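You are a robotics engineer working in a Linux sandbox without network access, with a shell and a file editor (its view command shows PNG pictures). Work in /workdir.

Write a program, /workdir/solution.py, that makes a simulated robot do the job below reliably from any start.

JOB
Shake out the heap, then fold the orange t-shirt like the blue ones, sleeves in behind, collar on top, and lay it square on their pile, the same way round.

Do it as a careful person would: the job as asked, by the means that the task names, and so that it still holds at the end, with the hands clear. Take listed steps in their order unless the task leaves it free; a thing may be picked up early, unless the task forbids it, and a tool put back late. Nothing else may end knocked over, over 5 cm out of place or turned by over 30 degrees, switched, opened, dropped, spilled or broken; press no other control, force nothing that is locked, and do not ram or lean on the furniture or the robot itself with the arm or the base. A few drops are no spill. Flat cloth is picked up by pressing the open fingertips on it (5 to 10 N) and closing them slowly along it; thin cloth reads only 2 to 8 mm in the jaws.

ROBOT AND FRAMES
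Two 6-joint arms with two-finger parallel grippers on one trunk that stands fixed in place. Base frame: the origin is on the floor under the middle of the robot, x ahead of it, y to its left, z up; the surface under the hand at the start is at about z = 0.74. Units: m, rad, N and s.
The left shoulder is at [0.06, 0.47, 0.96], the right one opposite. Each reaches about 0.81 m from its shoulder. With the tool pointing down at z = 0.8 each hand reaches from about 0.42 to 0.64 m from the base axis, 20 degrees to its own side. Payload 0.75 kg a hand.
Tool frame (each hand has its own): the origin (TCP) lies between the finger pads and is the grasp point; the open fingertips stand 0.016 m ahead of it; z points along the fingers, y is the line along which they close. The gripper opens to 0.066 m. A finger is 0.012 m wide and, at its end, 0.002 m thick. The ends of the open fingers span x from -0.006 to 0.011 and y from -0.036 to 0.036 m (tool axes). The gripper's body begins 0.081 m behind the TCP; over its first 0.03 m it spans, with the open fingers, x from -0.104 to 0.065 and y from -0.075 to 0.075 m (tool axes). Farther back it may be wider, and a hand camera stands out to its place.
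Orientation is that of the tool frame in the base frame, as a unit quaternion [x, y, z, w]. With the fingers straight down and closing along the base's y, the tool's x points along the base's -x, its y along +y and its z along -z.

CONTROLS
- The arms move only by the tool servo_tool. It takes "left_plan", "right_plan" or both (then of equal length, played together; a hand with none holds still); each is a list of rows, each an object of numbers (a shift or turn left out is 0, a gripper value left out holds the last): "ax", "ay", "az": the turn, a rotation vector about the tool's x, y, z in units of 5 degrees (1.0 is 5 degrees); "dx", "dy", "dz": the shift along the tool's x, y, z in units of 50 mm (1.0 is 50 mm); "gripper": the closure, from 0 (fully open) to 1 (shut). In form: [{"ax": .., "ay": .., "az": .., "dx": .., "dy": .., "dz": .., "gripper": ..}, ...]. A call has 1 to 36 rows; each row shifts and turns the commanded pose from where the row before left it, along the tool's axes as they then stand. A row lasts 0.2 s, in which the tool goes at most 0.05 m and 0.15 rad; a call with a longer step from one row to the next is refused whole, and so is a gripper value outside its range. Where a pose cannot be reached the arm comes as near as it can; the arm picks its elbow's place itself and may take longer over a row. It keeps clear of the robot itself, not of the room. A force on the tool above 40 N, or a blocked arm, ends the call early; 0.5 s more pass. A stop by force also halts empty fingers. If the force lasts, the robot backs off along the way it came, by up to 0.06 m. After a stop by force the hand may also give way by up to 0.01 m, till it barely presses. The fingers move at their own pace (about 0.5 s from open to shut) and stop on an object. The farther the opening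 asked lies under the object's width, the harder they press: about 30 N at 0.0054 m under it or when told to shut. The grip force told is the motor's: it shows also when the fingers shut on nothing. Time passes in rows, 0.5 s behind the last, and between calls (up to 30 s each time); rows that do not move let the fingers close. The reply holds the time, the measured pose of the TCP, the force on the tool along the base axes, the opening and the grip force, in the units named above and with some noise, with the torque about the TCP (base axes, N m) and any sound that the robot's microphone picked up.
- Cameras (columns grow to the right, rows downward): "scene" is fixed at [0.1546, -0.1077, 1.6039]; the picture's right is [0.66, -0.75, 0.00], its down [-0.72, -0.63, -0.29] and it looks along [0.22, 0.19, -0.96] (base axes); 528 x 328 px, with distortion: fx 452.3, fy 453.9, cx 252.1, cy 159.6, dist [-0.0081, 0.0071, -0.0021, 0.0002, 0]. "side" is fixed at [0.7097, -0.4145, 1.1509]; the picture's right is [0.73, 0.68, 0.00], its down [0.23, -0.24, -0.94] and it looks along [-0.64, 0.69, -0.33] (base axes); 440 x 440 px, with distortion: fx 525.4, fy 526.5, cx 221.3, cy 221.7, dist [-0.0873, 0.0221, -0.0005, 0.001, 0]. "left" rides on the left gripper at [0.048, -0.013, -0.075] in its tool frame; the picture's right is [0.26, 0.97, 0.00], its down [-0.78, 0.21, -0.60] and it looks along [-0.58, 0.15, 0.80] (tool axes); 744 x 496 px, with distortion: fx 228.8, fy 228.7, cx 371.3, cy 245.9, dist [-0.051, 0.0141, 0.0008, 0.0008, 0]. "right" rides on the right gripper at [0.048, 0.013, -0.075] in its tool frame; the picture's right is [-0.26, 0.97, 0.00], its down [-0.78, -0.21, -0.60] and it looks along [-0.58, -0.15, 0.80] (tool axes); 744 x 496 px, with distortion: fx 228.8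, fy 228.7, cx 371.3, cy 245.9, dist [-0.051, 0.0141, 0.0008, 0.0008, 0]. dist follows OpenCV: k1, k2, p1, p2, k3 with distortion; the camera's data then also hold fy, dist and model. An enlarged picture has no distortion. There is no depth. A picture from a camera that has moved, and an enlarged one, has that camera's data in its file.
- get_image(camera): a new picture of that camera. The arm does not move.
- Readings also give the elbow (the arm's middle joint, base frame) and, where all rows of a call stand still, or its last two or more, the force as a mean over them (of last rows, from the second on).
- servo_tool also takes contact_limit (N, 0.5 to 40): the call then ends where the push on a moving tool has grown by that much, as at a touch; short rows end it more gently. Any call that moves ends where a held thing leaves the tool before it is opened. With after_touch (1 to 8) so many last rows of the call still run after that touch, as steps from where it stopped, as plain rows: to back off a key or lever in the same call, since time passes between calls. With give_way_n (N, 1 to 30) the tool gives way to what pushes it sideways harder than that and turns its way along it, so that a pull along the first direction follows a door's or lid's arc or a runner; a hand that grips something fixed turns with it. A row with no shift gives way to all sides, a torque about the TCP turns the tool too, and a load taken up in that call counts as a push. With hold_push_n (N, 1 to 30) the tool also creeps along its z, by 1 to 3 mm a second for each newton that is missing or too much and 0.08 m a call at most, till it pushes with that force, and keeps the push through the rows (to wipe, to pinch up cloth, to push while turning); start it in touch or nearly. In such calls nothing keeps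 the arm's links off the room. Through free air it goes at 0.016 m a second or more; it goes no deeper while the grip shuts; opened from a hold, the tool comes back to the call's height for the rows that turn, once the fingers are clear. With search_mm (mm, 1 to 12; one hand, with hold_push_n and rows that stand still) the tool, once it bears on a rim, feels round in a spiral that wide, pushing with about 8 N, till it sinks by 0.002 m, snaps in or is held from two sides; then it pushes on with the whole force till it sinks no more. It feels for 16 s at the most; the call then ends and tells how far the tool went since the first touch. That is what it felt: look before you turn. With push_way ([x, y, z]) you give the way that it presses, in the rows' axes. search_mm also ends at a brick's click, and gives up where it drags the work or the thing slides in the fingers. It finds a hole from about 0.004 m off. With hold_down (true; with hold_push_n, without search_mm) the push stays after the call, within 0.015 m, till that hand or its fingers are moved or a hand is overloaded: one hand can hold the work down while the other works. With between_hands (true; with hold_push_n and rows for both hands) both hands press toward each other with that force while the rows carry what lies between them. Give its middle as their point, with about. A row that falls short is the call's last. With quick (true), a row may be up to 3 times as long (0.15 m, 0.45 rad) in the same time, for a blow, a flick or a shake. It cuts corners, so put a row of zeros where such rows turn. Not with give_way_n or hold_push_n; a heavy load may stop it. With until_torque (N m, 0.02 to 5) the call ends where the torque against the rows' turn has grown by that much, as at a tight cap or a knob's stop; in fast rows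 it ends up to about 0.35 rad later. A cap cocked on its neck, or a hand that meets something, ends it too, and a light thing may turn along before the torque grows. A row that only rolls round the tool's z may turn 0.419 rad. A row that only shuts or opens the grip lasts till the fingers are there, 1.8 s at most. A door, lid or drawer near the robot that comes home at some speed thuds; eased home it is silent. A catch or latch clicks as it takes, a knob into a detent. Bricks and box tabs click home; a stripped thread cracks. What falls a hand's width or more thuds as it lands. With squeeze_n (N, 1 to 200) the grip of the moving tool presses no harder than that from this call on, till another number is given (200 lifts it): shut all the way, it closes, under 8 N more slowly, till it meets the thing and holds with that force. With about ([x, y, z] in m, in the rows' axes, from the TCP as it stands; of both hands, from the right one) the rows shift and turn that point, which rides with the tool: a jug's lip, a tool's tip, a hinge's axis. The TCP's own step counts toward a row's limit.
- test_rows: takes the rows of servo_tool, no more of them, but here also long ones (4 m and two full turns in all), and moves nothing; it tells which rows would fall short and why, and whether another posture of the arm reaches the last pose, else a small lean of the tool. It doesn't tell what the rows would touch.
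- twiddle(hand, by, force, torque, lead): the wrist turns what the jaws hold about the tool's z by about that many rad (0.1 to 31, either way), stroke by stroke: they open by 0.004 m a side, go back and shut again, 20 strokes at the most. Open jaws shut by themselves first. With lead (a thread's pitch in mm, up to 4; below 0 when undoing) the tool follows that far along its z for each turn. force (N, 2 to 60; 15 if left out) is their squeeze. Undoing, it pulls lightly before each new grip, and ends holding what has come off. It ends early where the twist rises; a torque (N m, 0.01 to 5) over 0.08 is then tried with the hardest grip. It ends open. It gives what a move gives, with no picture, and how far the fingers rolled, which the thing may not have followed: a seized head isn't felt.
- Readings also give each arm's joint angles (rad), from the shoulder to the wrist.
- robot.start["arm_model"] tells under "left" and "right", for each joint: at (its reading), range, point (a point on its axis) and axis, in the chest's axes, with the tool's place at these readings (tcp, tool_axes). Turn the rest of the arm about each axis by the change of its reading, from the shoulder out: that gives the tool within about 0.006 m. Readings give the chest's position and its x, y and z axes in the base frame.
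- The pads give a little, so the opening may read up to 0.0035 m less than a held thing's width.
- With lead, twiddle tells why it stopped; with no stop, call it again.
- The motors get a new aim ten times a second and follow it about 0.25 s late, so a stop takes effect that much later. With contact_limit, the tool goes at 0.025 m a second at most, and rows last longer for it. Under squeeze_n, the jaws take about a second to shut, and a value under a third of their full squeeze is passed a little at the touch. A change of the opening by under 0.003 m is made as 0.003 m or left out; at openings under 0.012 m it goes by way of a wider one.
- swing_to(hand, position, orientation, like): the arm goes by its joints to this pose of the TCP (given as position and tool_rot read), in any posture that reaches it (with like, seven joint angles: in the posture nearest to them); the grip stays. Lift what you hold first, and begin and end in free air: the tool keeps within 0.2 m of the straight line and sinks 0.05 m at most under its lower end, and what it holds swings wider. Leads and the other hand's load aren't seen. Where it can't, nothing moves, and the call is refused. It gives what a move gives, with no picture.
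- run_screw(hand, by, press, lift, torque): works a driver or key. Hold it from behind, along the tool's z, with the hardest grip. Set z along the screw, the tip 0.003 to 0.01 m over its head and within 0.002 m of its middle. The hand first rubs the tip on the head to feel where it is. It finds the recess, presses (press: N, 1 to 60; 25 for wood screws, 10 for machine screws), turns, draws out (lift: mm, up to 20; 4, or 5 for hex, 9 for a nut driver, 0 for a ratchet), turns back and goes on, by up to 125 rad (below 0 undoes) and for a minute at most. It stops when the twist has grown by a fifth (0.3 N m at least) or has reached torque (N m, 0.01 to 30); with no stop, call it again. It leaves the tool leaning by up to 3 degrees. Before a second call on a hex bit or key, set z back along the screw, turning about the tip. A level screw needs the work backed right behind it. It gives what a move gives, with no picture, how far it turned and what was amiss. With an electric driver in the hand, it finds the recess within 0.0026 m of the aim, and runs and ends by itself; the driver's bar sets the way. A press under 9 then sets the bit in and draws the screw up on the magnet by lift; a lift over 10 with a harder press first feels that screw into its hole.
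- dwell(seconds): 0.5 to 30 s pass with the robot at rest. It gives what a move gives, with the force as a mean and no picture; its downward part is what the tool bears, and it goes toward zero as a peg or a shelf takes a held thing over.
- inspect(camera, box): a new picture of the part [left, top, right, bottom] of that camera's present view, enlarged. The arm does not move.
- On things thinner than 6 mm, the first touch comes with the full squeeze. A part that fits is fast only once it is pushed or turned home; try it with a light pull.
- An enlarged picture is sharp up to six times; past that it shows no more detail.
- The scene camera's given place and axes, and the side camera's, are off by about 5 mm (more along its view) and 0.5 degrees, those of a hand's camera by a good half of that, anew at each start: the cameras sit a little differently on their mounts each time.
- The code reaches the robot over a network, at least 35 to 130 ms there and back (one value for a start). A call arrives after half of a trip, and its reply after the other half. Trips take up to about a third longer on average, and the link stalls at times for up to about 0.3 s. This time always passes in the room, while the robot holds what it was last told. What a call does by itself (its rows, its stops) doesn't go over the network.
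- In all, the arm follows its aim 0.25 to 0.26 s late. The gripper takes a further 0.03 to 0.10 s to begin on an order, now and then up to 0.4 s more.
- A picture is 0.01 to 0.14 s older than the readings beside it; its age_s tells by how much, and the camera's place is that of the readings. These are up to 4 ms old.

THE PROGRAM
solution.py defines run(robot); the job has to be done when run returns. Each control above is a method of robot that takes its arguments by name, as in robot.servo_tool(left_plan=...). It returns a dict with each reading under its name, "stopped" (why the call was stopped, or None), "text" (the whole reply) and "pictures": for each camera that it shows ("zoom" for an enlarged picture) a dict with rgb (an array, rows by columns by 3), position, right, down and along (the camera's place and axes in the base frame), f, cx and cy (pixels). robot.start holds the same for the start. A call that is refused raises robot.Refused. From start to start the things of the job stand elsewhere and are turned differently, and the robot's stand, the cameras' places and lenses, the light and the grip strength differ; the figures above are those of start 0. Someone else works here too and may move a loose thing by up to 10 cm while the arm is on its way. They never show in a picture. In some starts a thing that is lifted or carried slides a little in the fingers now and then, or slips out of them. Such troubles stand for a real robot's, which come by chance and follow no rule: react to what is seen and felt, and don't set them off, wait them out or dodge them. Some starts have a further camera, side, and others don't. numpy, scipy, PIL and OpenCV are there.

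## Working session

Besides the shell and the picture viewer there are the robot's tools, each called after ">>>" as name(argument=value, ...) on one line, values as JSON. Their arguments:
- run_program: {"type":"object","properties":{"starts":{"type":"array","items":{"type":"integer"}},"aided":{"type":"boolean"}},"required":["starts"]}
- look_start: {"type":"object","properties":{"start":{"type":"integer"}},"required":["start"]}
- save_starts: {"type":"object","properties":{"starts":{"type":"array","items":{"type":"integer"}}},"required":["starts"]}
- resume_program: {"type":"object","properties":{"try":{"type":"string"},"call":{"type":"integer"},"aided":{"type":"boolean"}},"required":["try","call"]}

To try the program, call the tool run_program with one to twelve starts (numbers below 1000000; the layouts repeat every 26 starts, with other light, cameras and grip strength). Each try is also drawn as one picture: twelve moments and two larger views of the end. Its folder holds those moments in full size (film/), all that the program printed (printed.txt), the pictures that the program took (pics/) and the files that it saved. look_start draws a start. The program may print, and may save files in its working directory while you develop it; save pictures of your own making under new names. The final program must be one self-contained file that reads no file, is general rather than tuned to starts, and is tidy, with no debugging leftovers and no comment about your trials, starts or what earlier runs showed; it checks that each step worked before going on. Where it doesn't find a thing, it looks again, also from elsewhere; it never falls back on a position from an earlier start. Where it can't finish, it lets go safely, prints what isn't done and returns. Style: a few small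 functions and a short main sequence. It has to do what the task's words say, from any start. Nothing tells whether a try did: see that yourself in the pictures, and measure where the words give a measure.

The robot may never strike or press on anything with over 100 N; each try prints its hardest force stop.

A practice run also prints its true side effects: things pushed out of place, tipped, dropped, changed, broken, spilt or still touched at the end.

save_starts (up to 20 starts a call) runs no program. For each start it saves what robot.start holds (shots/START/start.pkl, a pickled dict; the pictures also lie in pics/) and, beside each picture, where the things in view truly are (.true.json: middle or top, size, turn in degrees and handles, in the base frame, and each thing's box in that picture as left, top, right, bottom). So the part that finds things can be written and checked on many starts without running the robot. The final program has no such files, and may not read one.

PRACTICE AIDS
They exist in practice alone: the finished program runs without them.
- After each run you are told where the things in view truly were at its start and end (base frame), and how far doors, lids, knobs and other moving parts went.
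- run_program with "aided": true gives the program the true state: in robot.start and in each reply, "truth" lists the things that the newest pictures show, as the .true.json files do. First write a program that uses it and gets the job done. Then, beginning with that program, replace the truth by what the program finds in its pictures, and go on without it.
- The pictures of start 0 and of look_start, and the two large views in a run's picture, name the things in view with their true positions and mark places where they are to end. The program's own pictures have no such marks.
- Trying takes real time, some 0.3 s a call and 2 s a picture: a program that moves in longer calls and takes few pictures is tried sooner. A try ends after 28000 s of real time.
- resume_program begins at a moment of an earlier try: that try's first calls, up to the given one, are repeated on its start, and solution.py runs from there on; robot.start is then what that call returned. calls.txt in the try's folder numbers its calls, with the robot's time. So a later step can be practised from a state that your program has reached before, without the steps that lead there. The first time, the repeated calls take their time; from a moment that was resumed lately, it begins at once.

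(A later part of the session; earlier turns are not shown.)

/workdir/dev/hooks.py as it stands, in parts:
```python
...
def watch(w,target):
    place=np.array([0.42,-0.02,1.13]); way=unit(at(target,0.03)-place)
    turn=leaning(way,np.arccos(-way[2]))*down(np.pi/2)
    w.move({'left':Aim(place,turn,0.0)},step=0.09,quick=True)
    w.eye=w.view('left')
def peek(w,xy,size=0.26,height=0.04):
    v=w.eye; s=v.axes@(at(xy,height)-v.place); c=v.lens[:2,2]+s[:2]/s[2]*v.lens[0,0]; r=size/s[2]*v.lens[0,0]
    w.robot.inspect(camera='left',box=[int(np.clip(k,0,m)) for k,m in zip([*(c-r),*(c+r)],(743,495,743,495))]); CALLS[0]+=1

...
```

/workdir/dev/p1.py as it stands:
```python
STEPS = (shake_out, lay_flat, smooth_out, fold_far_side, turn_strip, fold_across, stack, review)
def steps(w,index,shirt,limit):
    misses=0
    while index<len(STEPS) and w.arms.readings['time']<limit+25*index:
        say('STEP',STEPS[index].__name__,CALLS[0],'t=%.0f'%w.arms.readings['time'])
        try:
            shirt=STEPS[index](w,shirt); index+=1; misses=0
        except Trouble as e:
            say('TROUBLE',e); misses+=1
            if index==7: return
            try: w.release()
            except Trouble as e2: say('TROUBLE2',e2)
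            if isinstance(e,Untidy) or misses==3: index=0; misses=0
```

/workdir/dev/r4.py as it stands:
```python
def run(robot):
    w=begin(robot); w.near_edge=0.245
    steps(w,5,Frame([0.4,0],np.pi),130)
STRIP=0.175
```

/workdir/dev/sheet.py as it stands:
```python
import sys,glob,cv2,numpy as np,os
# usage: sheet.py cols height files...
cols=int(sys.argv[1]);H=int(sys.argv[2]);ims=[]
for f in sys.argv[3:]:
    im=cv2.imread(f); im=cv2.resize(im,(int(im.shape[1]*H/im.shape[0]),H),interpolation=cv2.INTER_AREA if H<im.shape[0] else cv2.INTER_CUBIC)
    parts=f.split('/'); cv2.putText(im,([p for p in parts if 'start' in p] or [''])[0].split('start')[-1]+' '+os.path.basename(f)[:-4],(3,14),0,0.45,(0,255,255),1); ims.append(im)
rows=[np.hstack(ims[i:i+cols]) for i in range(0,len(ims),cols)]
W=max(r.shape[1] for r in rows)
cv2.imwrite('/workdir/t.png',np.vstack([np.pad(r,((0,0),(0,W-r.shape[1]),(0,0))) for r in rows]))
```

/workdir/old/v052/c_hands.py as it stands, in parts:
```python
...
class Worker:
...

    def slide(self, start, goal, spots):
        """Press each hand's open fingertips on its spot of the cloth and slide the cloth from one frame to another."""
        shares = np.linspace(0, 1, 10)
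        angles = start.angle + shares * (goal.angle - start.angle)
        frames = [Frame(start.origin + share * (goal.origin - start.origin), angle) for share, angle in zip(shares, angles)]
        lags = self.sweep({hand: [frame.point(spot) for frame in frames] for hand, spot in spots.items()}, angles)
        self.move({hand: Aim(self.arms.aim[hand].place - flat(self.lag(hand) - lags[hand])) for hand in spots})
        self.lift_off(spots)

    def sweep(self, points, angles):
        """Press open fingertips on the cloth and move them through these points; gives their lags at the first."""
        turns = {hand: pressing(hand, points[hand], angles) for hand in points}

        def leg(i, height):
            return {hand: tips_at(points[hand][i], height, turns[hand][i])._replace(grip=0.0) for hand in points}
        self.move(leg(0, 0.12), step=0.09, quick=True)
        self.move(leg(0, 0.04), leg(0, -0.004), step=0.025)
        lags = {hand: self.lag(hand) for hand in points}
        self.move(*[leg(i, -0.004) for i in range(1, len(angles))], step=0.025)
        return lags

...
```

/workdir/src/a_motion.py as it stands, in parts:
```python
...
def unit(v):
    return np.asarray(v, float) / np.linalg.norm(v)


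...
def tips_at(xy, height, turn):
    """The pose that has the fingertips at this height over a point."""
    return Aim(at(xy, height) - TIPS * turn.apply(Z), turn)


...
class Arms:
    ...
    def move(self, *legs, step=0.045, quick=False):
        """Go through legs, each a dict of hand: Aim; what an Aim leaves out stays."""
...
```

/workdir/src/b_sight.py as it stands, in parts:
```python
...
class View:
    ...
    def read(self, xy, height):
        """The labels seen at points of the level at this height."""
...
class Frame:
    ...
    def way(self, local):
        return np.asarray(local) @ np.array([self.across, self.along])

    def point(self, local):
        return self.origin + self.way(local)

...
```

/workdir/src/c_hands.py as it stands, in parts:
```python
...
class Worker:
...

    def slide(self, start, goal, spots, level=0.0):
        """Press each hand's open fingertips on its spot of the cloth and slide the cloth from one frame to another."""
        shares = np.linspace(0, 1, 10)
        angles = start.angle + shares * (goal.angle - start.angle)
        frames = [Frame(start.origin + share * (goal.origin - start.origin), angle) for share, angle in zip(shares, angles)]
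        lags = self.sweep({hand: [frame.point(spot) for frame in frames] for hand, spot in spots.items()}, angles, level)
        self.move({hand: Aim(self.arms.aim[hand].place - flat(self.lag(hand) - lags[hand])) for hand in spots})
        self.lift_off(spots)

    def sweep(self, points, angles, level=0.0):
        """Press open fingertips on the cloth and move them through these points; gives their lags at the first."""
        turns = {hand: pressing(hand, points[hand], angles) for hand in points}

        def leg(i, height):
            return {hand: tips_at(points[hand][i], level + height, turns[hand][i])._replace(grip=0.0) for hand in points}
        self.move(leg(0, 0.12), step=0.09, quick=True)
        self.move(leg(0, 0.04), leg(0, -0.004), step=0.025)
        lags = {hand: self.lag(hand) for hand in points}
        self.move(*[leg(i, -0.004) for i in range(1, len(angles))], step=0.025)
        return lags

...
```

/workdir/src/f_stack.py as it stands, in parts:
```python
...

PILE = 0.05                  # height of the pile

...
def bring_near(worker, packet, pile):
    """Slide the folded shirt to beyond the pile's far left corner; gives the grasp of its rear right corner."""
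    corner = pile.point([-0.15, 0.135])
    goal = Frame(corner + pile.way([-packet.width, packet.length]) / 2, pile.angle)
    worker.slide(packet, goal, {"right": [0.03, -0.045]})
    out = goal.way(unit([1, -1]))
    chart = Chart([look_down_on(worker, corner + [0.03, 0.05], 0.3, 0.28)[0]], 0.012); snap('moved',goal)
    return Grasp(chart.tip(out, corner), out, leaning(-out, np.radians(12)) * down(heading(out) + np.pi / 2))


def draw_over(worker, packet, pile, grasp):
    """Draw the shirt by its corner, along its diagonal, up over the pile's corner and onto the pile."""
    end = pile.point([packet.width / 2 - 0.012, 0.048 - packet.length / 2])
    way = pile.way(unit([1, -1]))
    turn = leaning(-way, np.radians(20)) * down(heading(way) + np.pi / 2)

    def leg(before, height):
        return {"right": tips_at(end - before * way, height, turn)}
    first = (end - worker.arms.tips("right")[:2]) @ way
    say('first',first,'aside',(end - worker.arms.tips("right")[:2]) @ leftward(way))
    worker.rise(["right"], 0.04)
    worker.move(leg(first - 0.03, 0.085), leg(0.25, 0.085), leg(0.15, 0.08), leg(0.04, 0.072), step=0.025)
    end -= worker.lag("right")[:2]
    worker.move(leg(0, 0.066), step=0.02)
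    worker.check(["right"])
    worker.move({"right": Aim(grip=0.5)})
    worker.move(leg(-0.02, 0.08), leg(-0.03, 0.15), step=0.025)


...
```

```bash
cd /workdir; ./eg 'END|TROUBLE|!!|^gap|^first|neatly|PILE|BOARD|sweep|slide' ; grep -o 'RECT.*' $(ls -d runs/* | tail -1)/log.txt | tail -3 | cut -c1-160
```

```text
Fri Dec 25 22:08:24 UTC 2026
  ok: the sides are not folded in neatly [  0.468  -0.06  178.443   0.203   0.427   0.885]
gap 0.1940210258832611
  ok: the shirt is not folded neatly [ 0.547 -0.053 -3.128  0.217  0.234  0.872]
BOARD [ 0.454 -0.504] 0.1
PILE [0.448, -0.508, 1.536, 0.184, 0.219, 0.915]
29 [sweep<slide] t=165.2 r:[0.49, -0.09, 0.881] e=[-6, -4, 7] o=65.8 F=[-7.5, -5.3, 0.4] 
30 [sweep<slide] t=167.0 r:[0.502, -0.08, 0.772] e=[6, 5, 21] o=65.8 F=[-7.2, -5.2, 12.2] 
31 [sweep<slide] t=171.2 r:[0.65, -0.262, 0.771] e=[5, 16, 20] o=65.5 F=[-10.3, -1.8, 8.8] 
32 [slide<bring_near] t=172.0 r:[0.653, -0.272, 0.771] e=[7, 17, 20] o=65.5 F=[4.6, 2.8, 6.6] 
33 [lift_off<slide] t=173.2 r:[0.654, -0.272, 0.831] e=[1, 0, -10] o=65.8 F=[1.3, -0.3, -5.1] 
first 0.3572405140549421 aside 0.023367384350395183
END [0.436, -0.494, 10.238, 0.223, 0.227, 0.86] off [-0.014 -0.012]
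54 [sweep<slide] t=197.9 r:[0.436, -0.5, 0.94] e=[5, -2, 10] o=66.0 F=[0.2, 0.1, 2.2] 
55 [sweep<slide] t=199.8 r:[0.44, -0.497, 0.817] e=[10, 1, 11] o=66.0 F=[0.2, -0.6, 4.6] 
56 [sweep<slide] t=202.4 r:[0.449, -0.502, 0.816] e=[7, 8, 9] o=65.5 F=[-5.4, 2.8, 6.7] 
57 [slide<run] t=203.2 r:[0.453, -0.507, 0.816] e=[7, 11, 9] o=65.5 F=[-5.8, 3.0, 5.9] 
58 [lift_off<slide] t=204.2 r:[0.454, -0.504, 0.883] e=[1, 3, -2] o=66.0 F=[0.0, -0.1, -3.9] 
END [0.439, -0.498, 10.17, 0.222, 0.227, 0.863] off [-0.01  -0.009]
66 [sweep<slide] t=211.9 r:[0.44, -0.494, 0.941] e=[7, 7, 11] o=66.0 F=[-0.1, -0.5, 2.0] 
67 [sweep<slide] t=213.7 r:[0.443, -0.497, 0.818] e=[10, 5, 11] o=66.0 F=[-0.1, 0.2, 4.1] 
68 [sweep<slide] t=216.1 r:[0.449, -0.501, 0.815] e=[6, 9, 9] o=65.5 F=[-7.0, 2.6, 5.6] 
69 [slide<run] t=216.9 r:[0.452, -0.503, 0.815] e=[6, 12, 9] o=65.5 F=[-8.4, 2.8, 5.6] 
70 [lift_off<slide] t=217.9 r:[0.452, -0.501, 0.883] e=[0, 2, -2] o=66.0 F=[0.2, -0.9, -4.7] 
END [0.441, -0.502, 10.706, 0.222, 0.228, 0.856] off [-0.006 -0.007]
RECT [[0.331, -0.416], [0.369, -0.607], [0.562, -0.571], [0.517, -0.389]] {'centre': [0.46, -0.513, 0.779], 'size': [0.189, 0.229, 0.021], 'yaw': -86.0, 'tilt':
RECT [[0.333, -0.419], [0.371, -0.61], [0.566, -0.576], [0.527, -0.397]] {'centre': [0.462, -0.514, 0.779], 'size': [0.189, 0.229, 0.021], 'yaw': -86.0, 'tilt':
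RECT [[0.336, -0.421], [0.373, -0.611], [0.568, -0.578], [0.529, -0.4]] {'centre': [0.463, -0.516, 0.779], 'size': [0.189, 0.229, 0.021], 'yaw': -86.0, 'tilt': 
```

View /workdir/t.png

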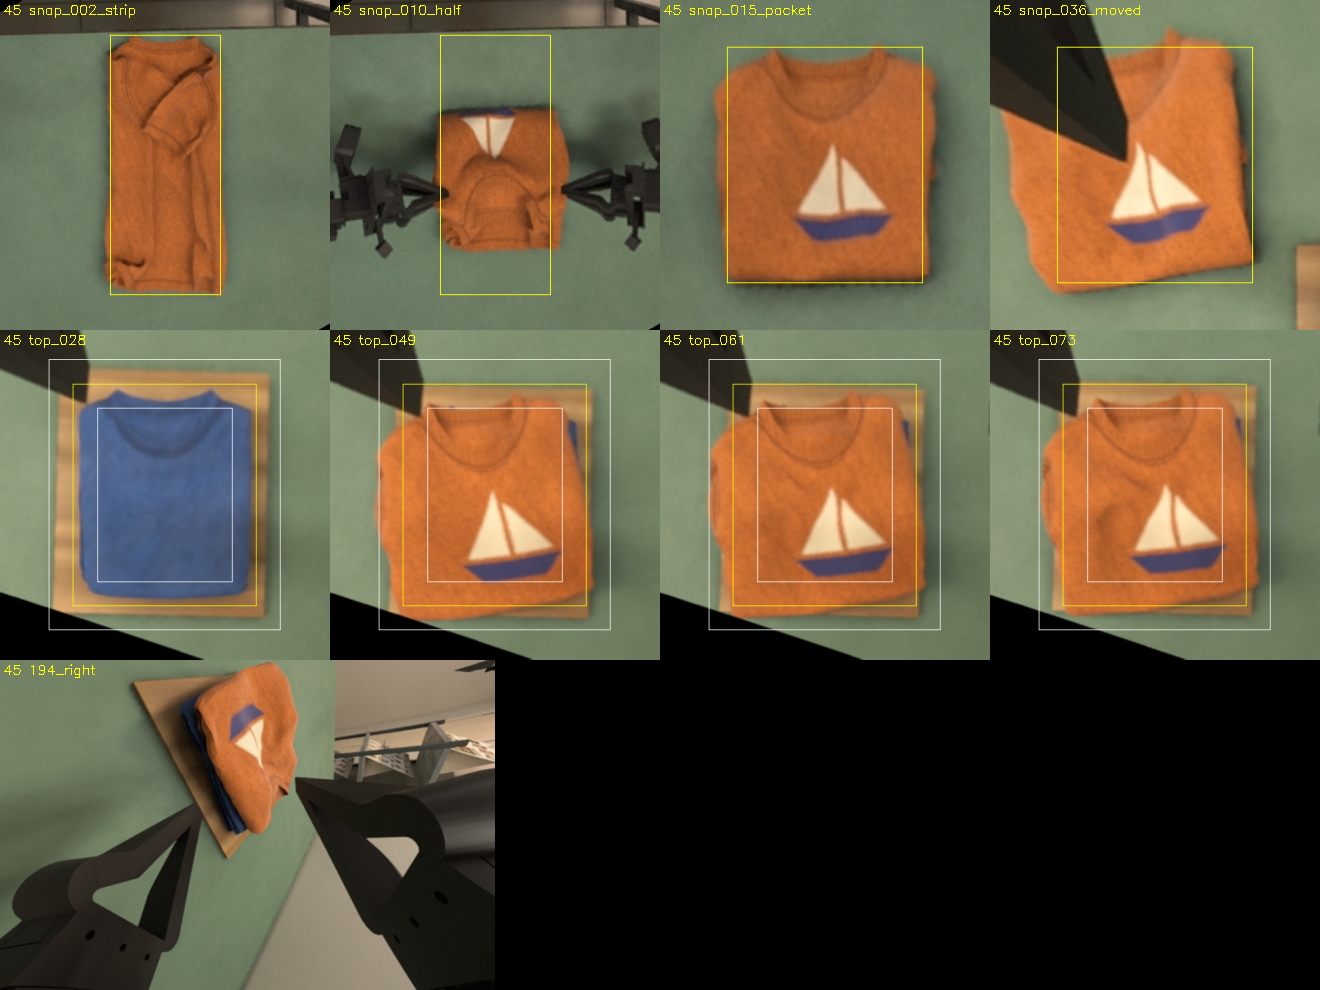

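```bash
cd /workdir; python3 - <<'E'
p='src/c_hands.py'; s=open(p).read()
s=s.replace("def slide(self, start, goal, spots, level=0.0):","def slide(self, start, goal, spots):").replace("for hand, spot in spots.items()}, angles, level)","for hand, spot in spots.items()}, angles)")
s=s.replace("def sweep(self, points, angles, level=0.0):","def sweep(self, points, angles):").replace("tips_at(points[hand][i], level + height, turns","tips_at(points[hand][i], height, turns")
open(p,'w').write(s)
p='src/f_stack.py'; s=open(p).read()
s=s.replace("0.048 - packet.length / 2]","0.040 - packet.length / 2]").replace("way = pile.way(unit([1, -1]))","way = pile.way(DIAGONAL)").replace("[-0.15, 0.135]","[-0.135, 0.175]")
s=s.replace("PILE = 0.05 ","DIAGONAL = np.array([0.63, -0.777])      # the way in which a shirt drawn by its corner keeps square\nPILE = 0.05 ")
s=s.replace("    worker.move(leg(first - 0.03, 0.085), leg(0.25, 0.085), leg(0.15, 0.08), leg(0.04, 0.072), step=0.025)\n","""    watch(worker,pile.point([-0.1,0.1])); mid=pile.point([-0.08,0.1]); peek(worker,mid)
    worker.move(leg(first - 0.03, 0.085), leg(0.25, 0.085), step=0.025); peek(worker,mid)
    worker.move(leg(0.15, 0.08), step=0.025); peek(worker,mid)
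    worker.move(leg(0.04, 0.072), step=0.025); peek(worker,mid)
""")
open(p,'w').write(s)
E
./mk dev/p1.py dev/r4.py
```

```text
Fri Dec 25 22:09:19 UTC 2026
```

>>> resume_program(try="052_start45", call=89, aided=true)

```text
start 45: the program ran to its end; ended at 199 s after 62 calls; force stops 1, the hardest at 40 N; side effects: none; picture: runs/060_start45/film.png
truly, at the start (base frame, m): orange t-shirt middle [0.381, -0.089, 0.774], its own corners (two of the hem, then the upper outer ends) [[0.313, -0.076, 0.742], [0.368, -0.087, 0.741], [0.39, -0.187, 0.741], [0.339, 0.003, 0.745]], the middle of its top edge [0.47, -0.113, 0.742], 21% lying open; folded blue t-shirt middle [0.463, -0.508, 0.779], turned -89.0 degrees
truly, at the end (base frame, m): orange t-shirt middle [0.433, -0.498, 0.802], its own corners (two of the hem, then the upper outer ends) [[0.5, -0.405, 0.791], [0.516, -0.527, 0.805], [0.457, -0.595, 0.791], [0.384, -0.449, 0.805]], the middle of its top edge [0.554, -0.484, 0.791], 31% lying open; folded blue t-shirt middle [0.463, -0.508, 0.779], turned -89.0 degrees; folded blue t-shirt middle [0.473, -0.504, 0.758], turned -91.0 degrees; pile board middle [0.468, -0.503, 0.744], turned -90.0 degrees
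```

```bash
cd /workdir; ./eg 'END|TROUBLE|!!|^gap|^first|neatly|PILE|BOARD' ; D=$(ls -d runs/* | tail -1); grep -o 'RECT.*' $D/log.txt | tail -1 | cut -c1-160; python3 dev/sheet.py 4 300 $(ls $D/snap*.png | tail -2) $(ls $D/top*.png | tail -1) $(ls $D/pics/*zoom.png)
```

```text
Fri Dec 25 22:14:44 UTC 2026
  ok: the sides are not folded in neatly [  0.468  -0.06  178.443   0.203   0.427   0.885]
8 [pinch<fold_across] t=138.4 l:[0.312, 0.029, 0.76] e=[1, 10, 2] o=40.0 F=[0.0, 2.0, 1.6] r:[0.306, -0.135, 0.762] e=[5, -9, 8] o=40.6 F=[-0.2, -2.1, 4.0] !! stopped in row 1 (left hand): t
gap 0.20848305206469625
  ok: the shirt is not folded neatly [ 0.545 -0.058 -5.041  0.224  0.228  0.871]
BOARD [ 0.453 -0.503] 1.7
PILE [0.447, -0.508, 3.398, 0.185, 0.219, 0.905]
first 0.383162822616043 aside 0.01318582380259428
END [0.429, -0.5, 13.928, 0.217, 0.224, 0.874] off [-0.009 -0.018]
RECT [[0.325, -0.422], [0.371, -0.613], [0.56, -0.568], [0.5, -0.386]] {'centre': [0.463, -0.508, 0.779], 'size': [0.189, 0.229, 0.021], 'yaw': -89.0, 'tilt': 0
```

View /workdir/t.png

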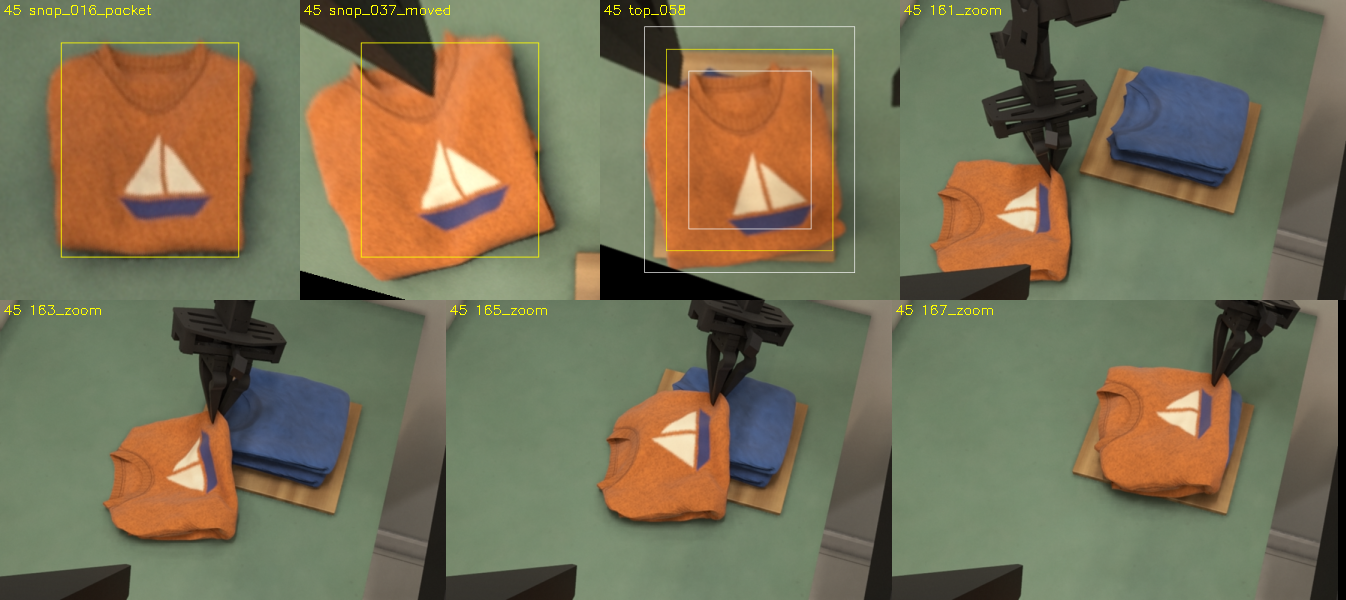

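```bash
cd /workdir && wc -l src/*.py dev/*.py && cat src/a_motion.py
```

```text
   233 src/a_motion.py
   287 src/b_sight.py
   185 src/c_hands.py
   127 src/d_open.py
   124 src/e_fold.py
    96 src/f_stack.py
    15 dev/c1.py
    10 dev/draw.py
    41 dev/e1.py
     8 dev/e10.py
    10 dev/e11.py
    20 dev/e12.py
    12 dev/e13.py
    20 dev/e14.py
    22 dev/e15.py
     7 dev/e16.py
    24 dev/e2.py
    49 dev/e3.py
     7 dev/e4.py
     7 dev/e5.py
    14 dev/e6.py
     9 dev/e7.py
    10 dev/e8.py
    14 dev/e9.py
   101 dev/hooks.py
    89 dev/lib0.py
    43 dev/lib1.py
    70 dev/lib2.py
    29 dev/lib3.py
    16 dev/lib4.py
    43 dev/lib5.py
    14 dev/lib6.py
    18 dev/m1.py
    16 dev/m2.py
    13 dev/m3.py
    28 dev/m4.py
    21 dev/m5.py
    13 dev/m6.py
    44 dev/n0.py
    53 dev/n1.py
     8 dev/n10.py
    40 dev/n2.py
    34 dev/n3.py
    55 dev/n4.py
    58 dev/n5.py
    14 dev/n6.py
     8 dev/n7.py
    22 dev/n8.py
    10 dev/n9.py
     8 dev/off.py
    13 dev/p1.py
     3 dev/p2.py
     3 dev/p3.py
     8 dev/p4.py
    44 dev/pile_off.py
    35 dev/q1.py
    22 dev/r1.py
    20 dev/r2.py
    34 dev/r3.py
     4 dev/r4.py
     8 dev/r5.py
    18 dev/rect.py
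    19 dev/see.py
     9 dev/sheet.py
    11 dev/tables.py
    29 dev/topv.py
  2499 total
"""Shake out a heaped t-shirt, fold it like the ones on the pile and lay it on them."""
import copy
from collections import namedtuple

import cv2
import numpy as np
from scipy.ndimage import map_coordinates
from scipy.optimize import least_squares
from scipy.spatial.transform import Rotation

HANDS = ("left", "right")
SIDE = {"left": 1, "right": -1}
OTHER = {"left": "right", "right": "left"}
X, Y, Z = np.eye(3)
TABLE = 0.74                 # height of the table top
BEAM = 0.175                 # front of the beam that carries the arms
UPPER_ARM, FOREARM, HAND = 0.306, 0.300, 0.200
TIPS = 0.016                 # fingertips ahead of the tool point
HALF_JAW = 0.034             # half of the full opening
EMPTY = 0.0007               # shut jaws that read less hold nothing


class Trouble(Exception):
    """A step did not work, but may if it is tried again."""


class Untidy(Trouble):
    """The shirt does not lie as a step needs it."""


def expect(fact, complaint, *_):
    if not fact:
        raise Untidy(complaint)


# ---------------------------------------------------------------- geometry

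def unit(v):
    return np.asarray(v, float) / np.linalg.norm(v)


def at(xy, height=0.0):
    """The point at this height over the table."""
    return np.array([xy[0], xy[1], TABLE + height])


def flat(v):
    return np.array([v[0], v[1], 0.0])


def heading(v):
    return np.arctan2(v[1], v[0])


def toward(angle):
    return np.array([np.cos(angle), np.sin(angle)])


def leftward(v):
    return np.array([-v[1], v[0]])


def leaning(way, angle):
    """The turn that swings downward fingers by this angle toward a level direction."""
    return Rotation.from_rotvec(angle * np.cross(unit(flat(way)), Z))


def yawing(angle):
    return Rotation.from_euler("z", angle)


def down(yaw):
    """Fingers straight down, closing along the heading yaw + 90 degrees."""
    return yawing(yaw) * Rotation.from_quat([0, 1, 0, 0])


def shoulder(hand):
    return np.array([0.06, 0.47 * SIDE[hand], 0.96])


def arm_angles(hand, place, turn):
    """Room left to the arm's limits (m), the forearm's frame and the three wrist angles."""
    wrist = place - HAND * turn.apply(Z) - shoulder(hand)
    span = np.linalg.norm(wrist)
    slope = np.arctan2(np.hypot(*wrist[:2]), wrist[2])
    bend = [np.arccos(np.clip((a * a + span * span - b * b) / (2 * a * span), -1, 1))
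            for a, b in ((UPPER_ARM, FOREARM), (FOREARM, UPPER_ARM))]
    forearm = Rotation.from_euler("ZY", [heading(wrist), slope + bend[1]])
    m = (forearm.inv() * turn).as_matrix()
    roll, pitch, twist = np.arctan2(m[1, 2], m[0, 2]), np.arccos(m[2, 2]), np.arctan2(m[2, 1], -m[2, 0])
    room = min(0.6 - span, 0.2 * (1.419 - slope + bend[0]), 0.2 * (2.199 - pitch), 0.2 * (3.0 - abs(twist)))
    return room, forearm, (roll, pitch, twist)


def room(hand, place, turn):
    return arm_angles(hand, place, turn)[0]


def within_reach(hand, place, turn):
    """This orientation, with the fingers swung away from the shoulder as far as the reach asks."""
    line = unit(place - shoulder(hand))
    longest = leaning(line, -0.26).apply(line)
    swing = Rotation.align_vectors([longest], [turn.apply(Z)])[0].as_rotvec()
    for share in np.linspace(0, 1, 51):
        swung = Rotation.from_rotvec(share * swing) * turn
        if room(hand, place, swung) > 0.006:
            return swung
    raise Trouble(f"the {hand} hand cannot reach {np.round(place, 2)}")


def pinching(hand, xy, across, most_turn=80, least_lean=0):
    """Orientation with both fingertips level at xy, closing as nearly along `across` as the arm can.

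    Returns it with its awkwardness (rad), or (None, inf).
    """
    outward = heading(at(xy) - shoulder(hand))
    yaw = (heading(across) - outward) % np.pi - np.pi / 2 + outward
    choices = sorted((abs(lean) + 1.3 * abs(more), lean, more)
                     for lean in range(least_lean, 55, 3) for more in range(-most_turn, most_turn + 1, 10))
    for cost, lean, more in choices:
        way = yaw + np.radians(more)
        turn = leaning(toward(way), np.radians(lean)) * down(way)
        if all(room(hand, at(xy) - back * turn.apply(Z), turn) > 0.010 for back in (0.008, 0.07)):
            return turn, np.radians(cost)
    return None, np.inf


def pressing(hand, points, angles):
    """Orientations with level fingertips along a way, which turn by these angles and lean as little as they can."""
    outward = heading(at(points[-1]) - shoulder(hand))
    for lean in np.radians(range(24, 48, 3)):
        for more in np.radians([30, 15, 45, 0, 60, -15, -30]):
            turns = [leaning(toward(yaw), lean) * down(yaw) for yaw in outward - SIDE[hand] * more + angles - angles[-1]]
            if all(room(hand, tips_at(point, 0, turn).place, turn) > 0.008 for point, turn in zip(points, turns)):
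                return turns
    raise Trouble(f"the {hand} hand cannot slide the shirt there")


# ---------------------------------------------------------------- moving

Aim = namedtuple("Aim", "place turn grip", defaults=(None, None, None))


def tips_at(xy, height, turn):
    """The pose that has the fingertips at this height over a point."""
    return Aim(at(xy, height) - TIPS * turn.apply(Z), turn)


def between(first, last, share):
    """The pose at this share of the way between two poses."""
    swing = (first.turn.inv() * last.turn).as_rotvec()
    return Aim(first.place + share * (last.place - first.place),
               first.turn * Rotation.from_rotvec(share * swing), last.grip)


def halfway(hand, first, last):
    """The pose midway between two, on the way round that the wrist's twist allows."""
    middle = between(first, last, 0.5)
    before, twist, after = (arm_angles(hand, pose.place, pose.turn)[2][2] for pose in (first, middle, last))
    wound = abs(after - before) > 2 and abs(twist - (before + after) / 2) > 2
    return middle._replace(turn=middle.turn * yawing(np.pi)) if wound else middle


class Arms:
    """Both arms: keeps track of the commanded poses and turns ways into rows."""

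    def __init__(self, robot):
        self.robot = robot
        self.readings = robot.start
        self.aim = {hand: self.pose(hand) for hand in HANDS}

    def pose(self, hand):
        return Aim(np.array(self.readings[hand + "_position"]), Rotation.from_quat(self.readings[hand + "_tool_rot"]))

    def tips(self, hand):
        """Where the fingertips are."""
        pose = self.pose(hand)
        return pose.place + TIPS * pose.turn.apply(Z)

    def holds(self, hand):
        return EMPTY < self.readings[hand + "_opening"] < 0.02

    def gap(self):
        return np.linalg.norm(self.pose("left").place - self.pose("right").place)

    def move(self, *legs, step=0.045, quick=False):
        """Go through legs, each a dict of hand: Aim; what an Aim leaves out stays."""
        swing = 0.42 if quick else 0.14
        hands = [hand for hand in HANDS if any(hand in leg for leg in legs)]
        wanted = {hand: self.aim[hand] for hand in hands}
        poses = [wanted]
        for leg in legs:
            goal = {}
            for hand in hands:
                place, turn, grip = leg.get(hand, Aim())
                goal[hand] = Aim(wanted[hand].place if place is None else np.array(place, float),
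                                 wanted[hand].turn if turn is None else turn, grip)
            far = any((wanted[hand].turn.inv() * goal[hand].turn).magnitude() > 1 for hand in hands)
            stages = [wanted, *[{hand: halfway(hand, wanted[hand], goal[hand]) for hand in hands}] * far, goal]
            for pose in sum((self.split(*ends, step, swing) for ends in zip(stages, stages[1:])), []):
                pose = {hand: aim._replace(turn=within_reach(hand, aim.place, aim.turn)) for hand, aim in pose.items()}
                poses += self.split(poses[-1], pose, step * 1.05, swing * 1.05)
            wanted = goal
        for first in range(0, len(poses) - 1, 36):
            self.play(poses[first:first + 37], quick)

    @staticmethod
    def split(first, last, step, swing):
        need = max(max(np.linalg.norm(last[hand].place - first[hand].place) / step,
                       (first[hand].turn.inv() * last[hand].turn).magnitude() / swing) for hand in first)
        count = max(1, int(np.ceil(need - 1e-6)))
        return [{hand: between(first[hand], last[hand], (i + 1) / count) for hand in first} for i in range(count)]

    def play(self, poses, quick):
        plans = {hand + "_plan": [] for hand in poses[0]}
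        for before, after in zip(poses, poses[1:]):
            for hand, aim in after.items():
                back = before[hand].turn.inv()
                values = [*back.apply(aim.place - before[hand].place) / 0.05,
                          *(back * aim.turn).as_rotvec(degrees=True) / 5]
                row = dict(zip(("dx", "dy", "dz", "ax", "ay", "az"), map(float, values)))
                if aim.grip is not None:
                    row["gripper"] = float(aim.grip)
                plans[hand + "_plan"].append(row)
        try:
            self.readings = self.robot.servo_tool(**plans, quick=quick)
        except self.robot.Refused as refusal:
            raise Trouble(f"a move was refused: {refusal}") from None
        why = self.readings["stopped"] or next((key for key in self.readings if "out of reach" in key), None)
        for hand, aim in poses[-1].items():
            self.aim[hand] = self.pose(hand) if why else aim._replace(grip=None)
        if why:
            raise Trouble(why)
```

```bash
cd /workdir && cat src/b_sight.py
```

```text
# ---------------------------------------------------------------- seeing

UNKNOWN, GREEN, WOOD, ORANGE, BLUE, WHITE = range(6)
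HUES = np.array([[0.03, 0.04], [-0.16, 0.14], [0.23, 0.34], [0.46, 0.50], [-0.25, -0.36]], "f4")  # ln R/G, ln G/B
CELL = 0.0025
CORNER = np.array([0.10, -0.90])
GRID = CORNER + CELL * np.stack(np.mgrid[:380, :640], -1)

# Half of the flat shirt's outline (across from its middle, along from its hem), from the hem to the neck.
HALF_OUTLINE = np.array([[0, 0], [0.152, 0], [0.158, 0.245], [0.192, 0.238], [0.245, 0.322],
                         [0.14, 0.380], [0.053, 0.425], [0.03, 0.413], [0, 0.410]])
PARTS = ("hem", "side", "underarm", "cuff", "sleeve", "shoulder", "neck", "neck")
LENGTH = 0.425


def morph(mask, how, size):
    kernel = cv2.getStructuringElement(cv2.MORPH_ELLIPSE, (size, size))
    return cv2.morphologyEx(mask.astype("u1"), how, kernel) > 0


def biggest(mask):
    """The largest blob of a mask, with its holes filled."""
    blob = np.zeros(mask.shape, "u1")
    contours = cv2.findContours(mask.astype("u1"), cv2.RETR_EXTERNAL, cv2.CHAIN_APPROX_NONE)[0]
    if contours:
        cv2.drawContours(blob, [max(contours, key=cv2.contourArea)], 0, 1, -1)
    return blob > 0


def rim(inside, outside, reach=5):
    """The border cells of one mask that lie next to another."""
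    return inside & ~morph(inside, cv2.MORPH_ERODE, 3) & morph(outside, cv2.MORPH_DILATE, reach)


def sample(field, xy):
    """A field over the table's grid, read at points."""
    cells = ((np.asarray(xy) - CORNER) / CELL).reshape(-1, 2).T
    return map_coordinates(field.astype("f4"), cells, order=1, mode="nearest").reshape(np.shape(xy)[:-1])


def colours(rgb):
    """A label for each pixel, from its hue after balancing on the table's green."""
    smooth = cv2.GaussianBlur(rgb.astype("f4"), (0, 0), 0.8) + 4
    hue, light = np.log(smooth[..., :2] / smooth[..., 1:]), smooth.max(-1)
    green = (hue[..., 0] - 0.8 * hue[..., 1] < -0.15) & (hue[..., 1] > -0.05) & (light > 60)
    if green.mean() > 0.02:
        hue += HUES[GREEN] - np.median(hue[green], axis=0)
    labels = ((hue[..., None, :] - HUES) ** 2).sum(-1).argmin(-1).astype("u1")
    blend = morph(labels == ORANGE, cv2.MORPH_DILATE, 5) & ~morph(labels == WOOD, cv2.MORPH_OPEN, 5)
    labels[blend & (hue[..., 0] > 0.2)] = ORANGE
    labels[light < 45] = UNKNOWN
    if green.any():
        labels[(labels == UNKNOWN) & (light > 0.9 * np.median(light[green]))] = WHITE
    return labels


class View:
    """One picture, labelled, with the geometry of its camera."""

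    def __init__(self, picture):
        self.labels = colours(picture["rgb"])
        self.place = np.array(picture["position"])
        self.axes = np.array([picture["right"], picture["down"], picture["along"]])
        self.lens = np.array([[picture["f"], 0, picture["cx"]],
                              [0, picture.get("fy", picture["f"]), picture["cy"]], [0, 0, 1]])
        self.distortion = np.array(picture.get("dist", [0] * 5), float)

    def rays(self, mask, most=400):
        """Directions of up to so many of a mask's pixels."""
        pixels = np.argwhere(mask)[:, ::-1].astype(float)
        if not len(pixels):
            return np.zeros((0, 3))
        pixels = pixels[::1 + len(pixels) // most, None]
        seen = cv2.undistortPoints(pixels, self.lens, self.distortion)[:, 0]
        rays = np.c_[seen, np.ones(len(seen))] @ self.axes
        return rays[rays[:, 2] < -0.3 * np.linalg.norm(rays, axis=1)]

    def land(self, rays, height):
        """Where rays meet the level at this height over the table."""
        return (self.place + rays * ((TABLE + height - self.place[2]) / rays[:, 2:]))[:, :2]

    def read(self, xy, height):
        """The labels seen at points of the level at this height."""
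        seen = (np.concatenate([xy, np.full(xy.shape[:-1] + (1,), TABLE + height)], -1) - self.place) @ self.axes.T
        slant = seen[..., :2] / np.maximum(seen[..., 2:], 1e-3)
        square = np.minimum((slant ** 2).sum(-1, keepdims=True), 9)
        k1, k2 = self.distortion[:2]
        pixels = (slant * (1 + k1 * square + k2 * square ** 2) * self.lens.diagonal()[:2] + self.lens[:2, 2])
        pixels = np.clip(pixels, -9, 9999).astype("f4")
        return cv2.remap(self.labels, pixels[..., 0], pixels[..., 1], cv2.INTER_NEAREST)

    def turned(self, turn):
        """The same picture from a camera turned by this rotation vector."""
        view = copy.copy(self)
        view.axes = Rotation.from_rotvec(turn).apply(self.axes)
        return view


class Chart:
    """The table from above, pieced together from views; earlier views count first."""

    def __init__(self, views, height=0.004):
        self.labels = np.zeros(GRID.shape[:2], "u1")
        for view in views:
            fresh = view.read(GRID, height)
            vacant = morph(np.isin(self.labels, (UNKNOWN, WHITE)), cv2.MORPH_OPEN, 7) & (fresh != UNKNOWN)
            self.labels[vacant] = fresh[vacant]
        self.table = self.labels == GREEN
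        self.cloth = biggest(morph(morph(self.labels == ORANGE, cv2.MORPH_OPEN, 3), cv2.MORPH_CLOSE, 3)) & ~self.table
        self.outline = GRID[rim(self.cloth, self.table, 7)]
        outside = cv2.distanceTransform((~self.cloth).astype("u1"), cv2.DIST_L2, 5)
        inside = cv2.distanceTransform(self.cloth.astype("u1"), cv2.DIST_L2, 5)
        self.distance = CELL * np.where(self.cloth, 0.5 - inside, outside - 0.5)

    def area(self):
        return self.cloth.sum() * CELL ** 2

    def blind_side(self):
        """0 if the cloth's outline is seen all round, else 1 or -1 as more of it is missed on the left or right."""
        blind = GRID[rim(self.cloth, morph(np.isin(self.labels, (UNKNOWN, WHITE)) & ~self.cloth, cv2.MORPH_OPEN, 9))]
        return 0 if len(blind) < 5 else 1 if blind[:, 1].mean() > 0 else -1

    def near_edge(self):
        """Where the table begins in front of the robot."""
        ahead = morph(self.table | self.cloth, cv2.MORPH_OPEN, 9) & (np.abs(GRID[..., 1]) < 0.25)
        return np.median(GRID[ahead.argmax(0), 0, 0][ahead.any(0)])

    def shows_print(self):
        inner = self.distance < -0.01
        return (inner & np.isin(self.labels, (BLUE, WHITE))).sum() * CELL ** 2 > 6e-4

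    def tip(self, way, near=None):
        """The point of the cloth's outline that lies farthest in this direction, of all or of those near a point."""
        outline = self.outline if near is None else self.outline[np.linalg.norm(self.outline - near, axis=1) < 0.06]
        if len(outline) < 10:
            raise Trouble("the shirt is not where it should be")
        score = outline @ unit(way)
        best = outline[score > score.max() - 0.004]
        return best[np.argmin(np.linalg.norm(best - best.mean(0), axis=1))]

    def edge(self, point, way, span=0.08):
        """Where the cloth ends on the line from a point in this direction."""
        line = point + np.arange(-span, span, 0.001)[:, None] * way
        covered = np.nonzero(sample(self.distance, line) < 0)[0]
        if not len(covered):
            raise Trouble("the shirt is not where it should be")
        return line[covered[-1]]


def register(view, chart, guess):
    """The turn of a hand camera that lays the cloth's outline in its view onto a chart's."""
    rays = view.rays(rim(biggest(view.labels == ORANGE), view.labels == GREEN, 7))
    blind = morph(np.isin(chart.labels, (UNKNOWN, WHITE)) & ~chart.cloth, cv2.MORPH_OPEN, 7)
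    blind = morph(blind, cv2.MORPH_DILATE, 9)
    turn = guess
    for scale in (0.015, 0.005, 0.003):
        shared = rays[sample(blind, view.land(Rotation.from_rotvec(turn).apply(rays), 0.004)) < 0.1] if len(rays) else rays
        if len(shared) < 40:
            break

        def misfit(trial):
            spots = view.land(Rotation.from_rotvec(trial).apply(shared), 0.004)
            return np.r_[(sample(chart.distance, spots) + 0.001) / scale, (trial - guess) / 0.03]
        turn = least_squares(misfit, turn, loss="cauchy", x_scale=0.01, jac=slopes(misfit)).x
    return turn


def slopes(function, step=1e-3):
    """A Jacobian by differences that are wide enough for gridded fields."""
    return lambda x: np.stack([(function(x + d) - function(x - d)) / (2 * step) for d in step * np.eye(len(x))], 1)


def pattern():
    """Points along the flat shirt's outline, their outward normals and their parts' names."""
    points, normals, names = [], [], []
    for first, last, name in zip(HALF_OUTLINE, HALF_OUTLINE[1:], PARTS):
        count = int(np.linalg.norm(last - first) / 0.006)
        for mirror in ([1, 1], [-1, 1]):
            points += [(first + (last - first) * (i + 0.5) / count) * mirror for i in range(count)]
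            normals += [-leftward(unit(last - first)) * mirror] * count
            names += [name] * count
    return np.array(points), np.array(normals), np.array(names)


class Frame:
    """A place and a direction on the table; local points are (to the right, along)."""

    def __init__(self, origin, angle):
        self.origin, self.angle = np.array(origin), angle
        self.along = toward(angle)
        self.across = -leftward(self.along)

    def way(self, local):
        return np.asarray(local) @ np.array([self.across, self.along])

    def point(self, local):
        return self.origin + self.way(local)

    def local(self, xy):
        return (xy - self.origin) @ np.array([self.across, self.along]).T


class Box(Frame):
    """The rectangle round some cells of the grid, square to their midline, which runs nearly along a given direction."""

    def __init__(self, points, angle):
        if len(points) < 200:
            raise Trouble("nothing is seen to measure")
        middle, _, turn = cv2.minAreaRect(points.astype("f4"))
        rough = Frame(middle, angle + (np.radians(turn) - angle + np.pi / 4) % (np.pi / 2) - np.pi / 4)
        across, along = rough.local(points).T
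        waist = np.abs(along) < 0.33 * np.ptp(along)
        super().__init__(middle, rough.angle - np.polyfit(along[waist], across[waist], 1)[0])
        local = self.local(points)
        self.origin = self.point((local.min(0) + local.max(0)) / 2)
        self.width, self.length = np.ptp(local, axis=0) + CELL
        self.fill = len(points) * CELL ** 2 / (self.width * self.length)


class Shirt(Frame):
    """Where the flat shirt's pattern lies on the table."""
    POINTS, NORMALS, NAMES = pattern()

    @classmethod
    def parts(cls, *names, side=0):
        """A mask of the pattern's points: these parts on both sides, or on the right (1) or left (-1) one."""
        return np.isin(cls.NAMES, names) & (cls.POINTS[:, 0] * side >= 0)

    def match(self, chart, chosen, slack=0.012):
        """The share of the chosen outline along which the cloth really ends."""
        points, out = self.point(self.POINTS[chosen]), slack * self.way(self.NORMALS[chosen])
        return np.mean((sample(chart.distance, points - out) < 0) & (sample(chart.distance, points + out) > 0))

    def refined(self, chart, chosen):
        def misfit(trial):
            return sample(chart.distance, Shirt(trial[:2], trial[2]).point(self.POINTS[chosen])) / 0.003
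        found = least_squares(misfit, [*self.origin, self.angle], loss="cauchy", x_scale=0.01, jac=slopes(misfit)).x
        return Shirt(found[:2], found[2])

    @classmethod
    def find(cls, chart, chosen, angles=range(0, 360, 4)):
        """The place where the chosen outline fits the cloth's best."""
        middle = cls.POINTS[chosen].mean(0)
        sign = cv2.resize(np.clip(-chart.distance / 0.01, -1, 1).astype("f4"), None, fx=0.5, fy=0.5)
        best = (-np.inf, None)
        for angle in np.radians(angles):
            trial, kernel = cls([0, 0], angle), np.zeros((141, 141), "f4")
            for depth in (-0.01, 0.01):
                cells = np.round(trial.way(cls.POINTS[chosen] + depth * cls.NORMALS[chosen] - middle) / (2 * CELL))
                np.add.at(kernel, tuple(cells.astype(int).T + 70), -np.sign(depth))
            score = cv2.filter2D(sign, -1, kernel, borderType=cv2.BORDER_REPLICATE)
            row, column = np.unravel_index(score.argmax(), score.shape)
            if score.max() > best[0]:
                best = (score.max(), cls(GRID[2 * row, 2 * column] - trial.way(middle), angle))
        return best[1].refined(chart, chosen)


def board_rays(view):
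    """Rays to the outline of the board under the pile."""
    blue = biggest(view.labels == BLUE)
    blob = biggest(morph(np.isin(view.labels, (WOOD, BLUE, ORANGE)), cv2.MORPH_CLOSE, 5) & morph(blue, cv2.MORPH_DILATE, 81))
    bare = morph(view.labels == WOOD, cv2.MORPH_DILATE, 3) & ~morph(view.labels == BLUE, cv2.MORPH_DILATE, 5)
    return view.rays(rim(blob, view.labels == GREEN) & bare)


def true_views(hand, views, poses):
    """Views of the pile's board, corrected for the errors of the wrist's joints so that they show one rectangle."""
    rays = [board_rays(view) for view in views]
    if min(map(len, rays)) < 60:
        raise Trouble("the pile's board is not in sight")
    axes = []
    for pose in poses:
        forearm, tool = arm_angles(hand, pose.place, pose.turn)[1].apply(Z), pose.turn.apply(Z)
        axes.append(np.array([forearm, tool, unit(np.cross(forearm, tool))]))

    def misfit(trial):
        spots = np.vstack([view.land(Rotation.from_rotvec(trial[5:] @ joints).apply(seen), 0.006)
                           for view, seen, joints in zip(views, rays, axes)])
        outside = (np.abs(Frame(trial[:2], trial[2]).local(spots)) - trial[3:5]).max(1)
        return np.r_[outside / 0.002, trial[5:] / [0.02, 0.02, 0.003]]
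    middle, size, turn = cv2.minAreaRect(views[0].land(rays[0], 0.006).astype("f4"))
    found = [*middle, np.radians(turn), size[1] / 2, size[0] / 2, 0, 0, 0]
    for loss, scale in (("soft_l1", 3), ("cauchy", 1)):
        found = least_squares(misfit, found, loss=loss, f_scale=scale, x_scale=0.01).x
    return [view.turned(found[5:] @ joints) for view, joints in zip(views, axes)], Frame(found[:2], found[2])
```

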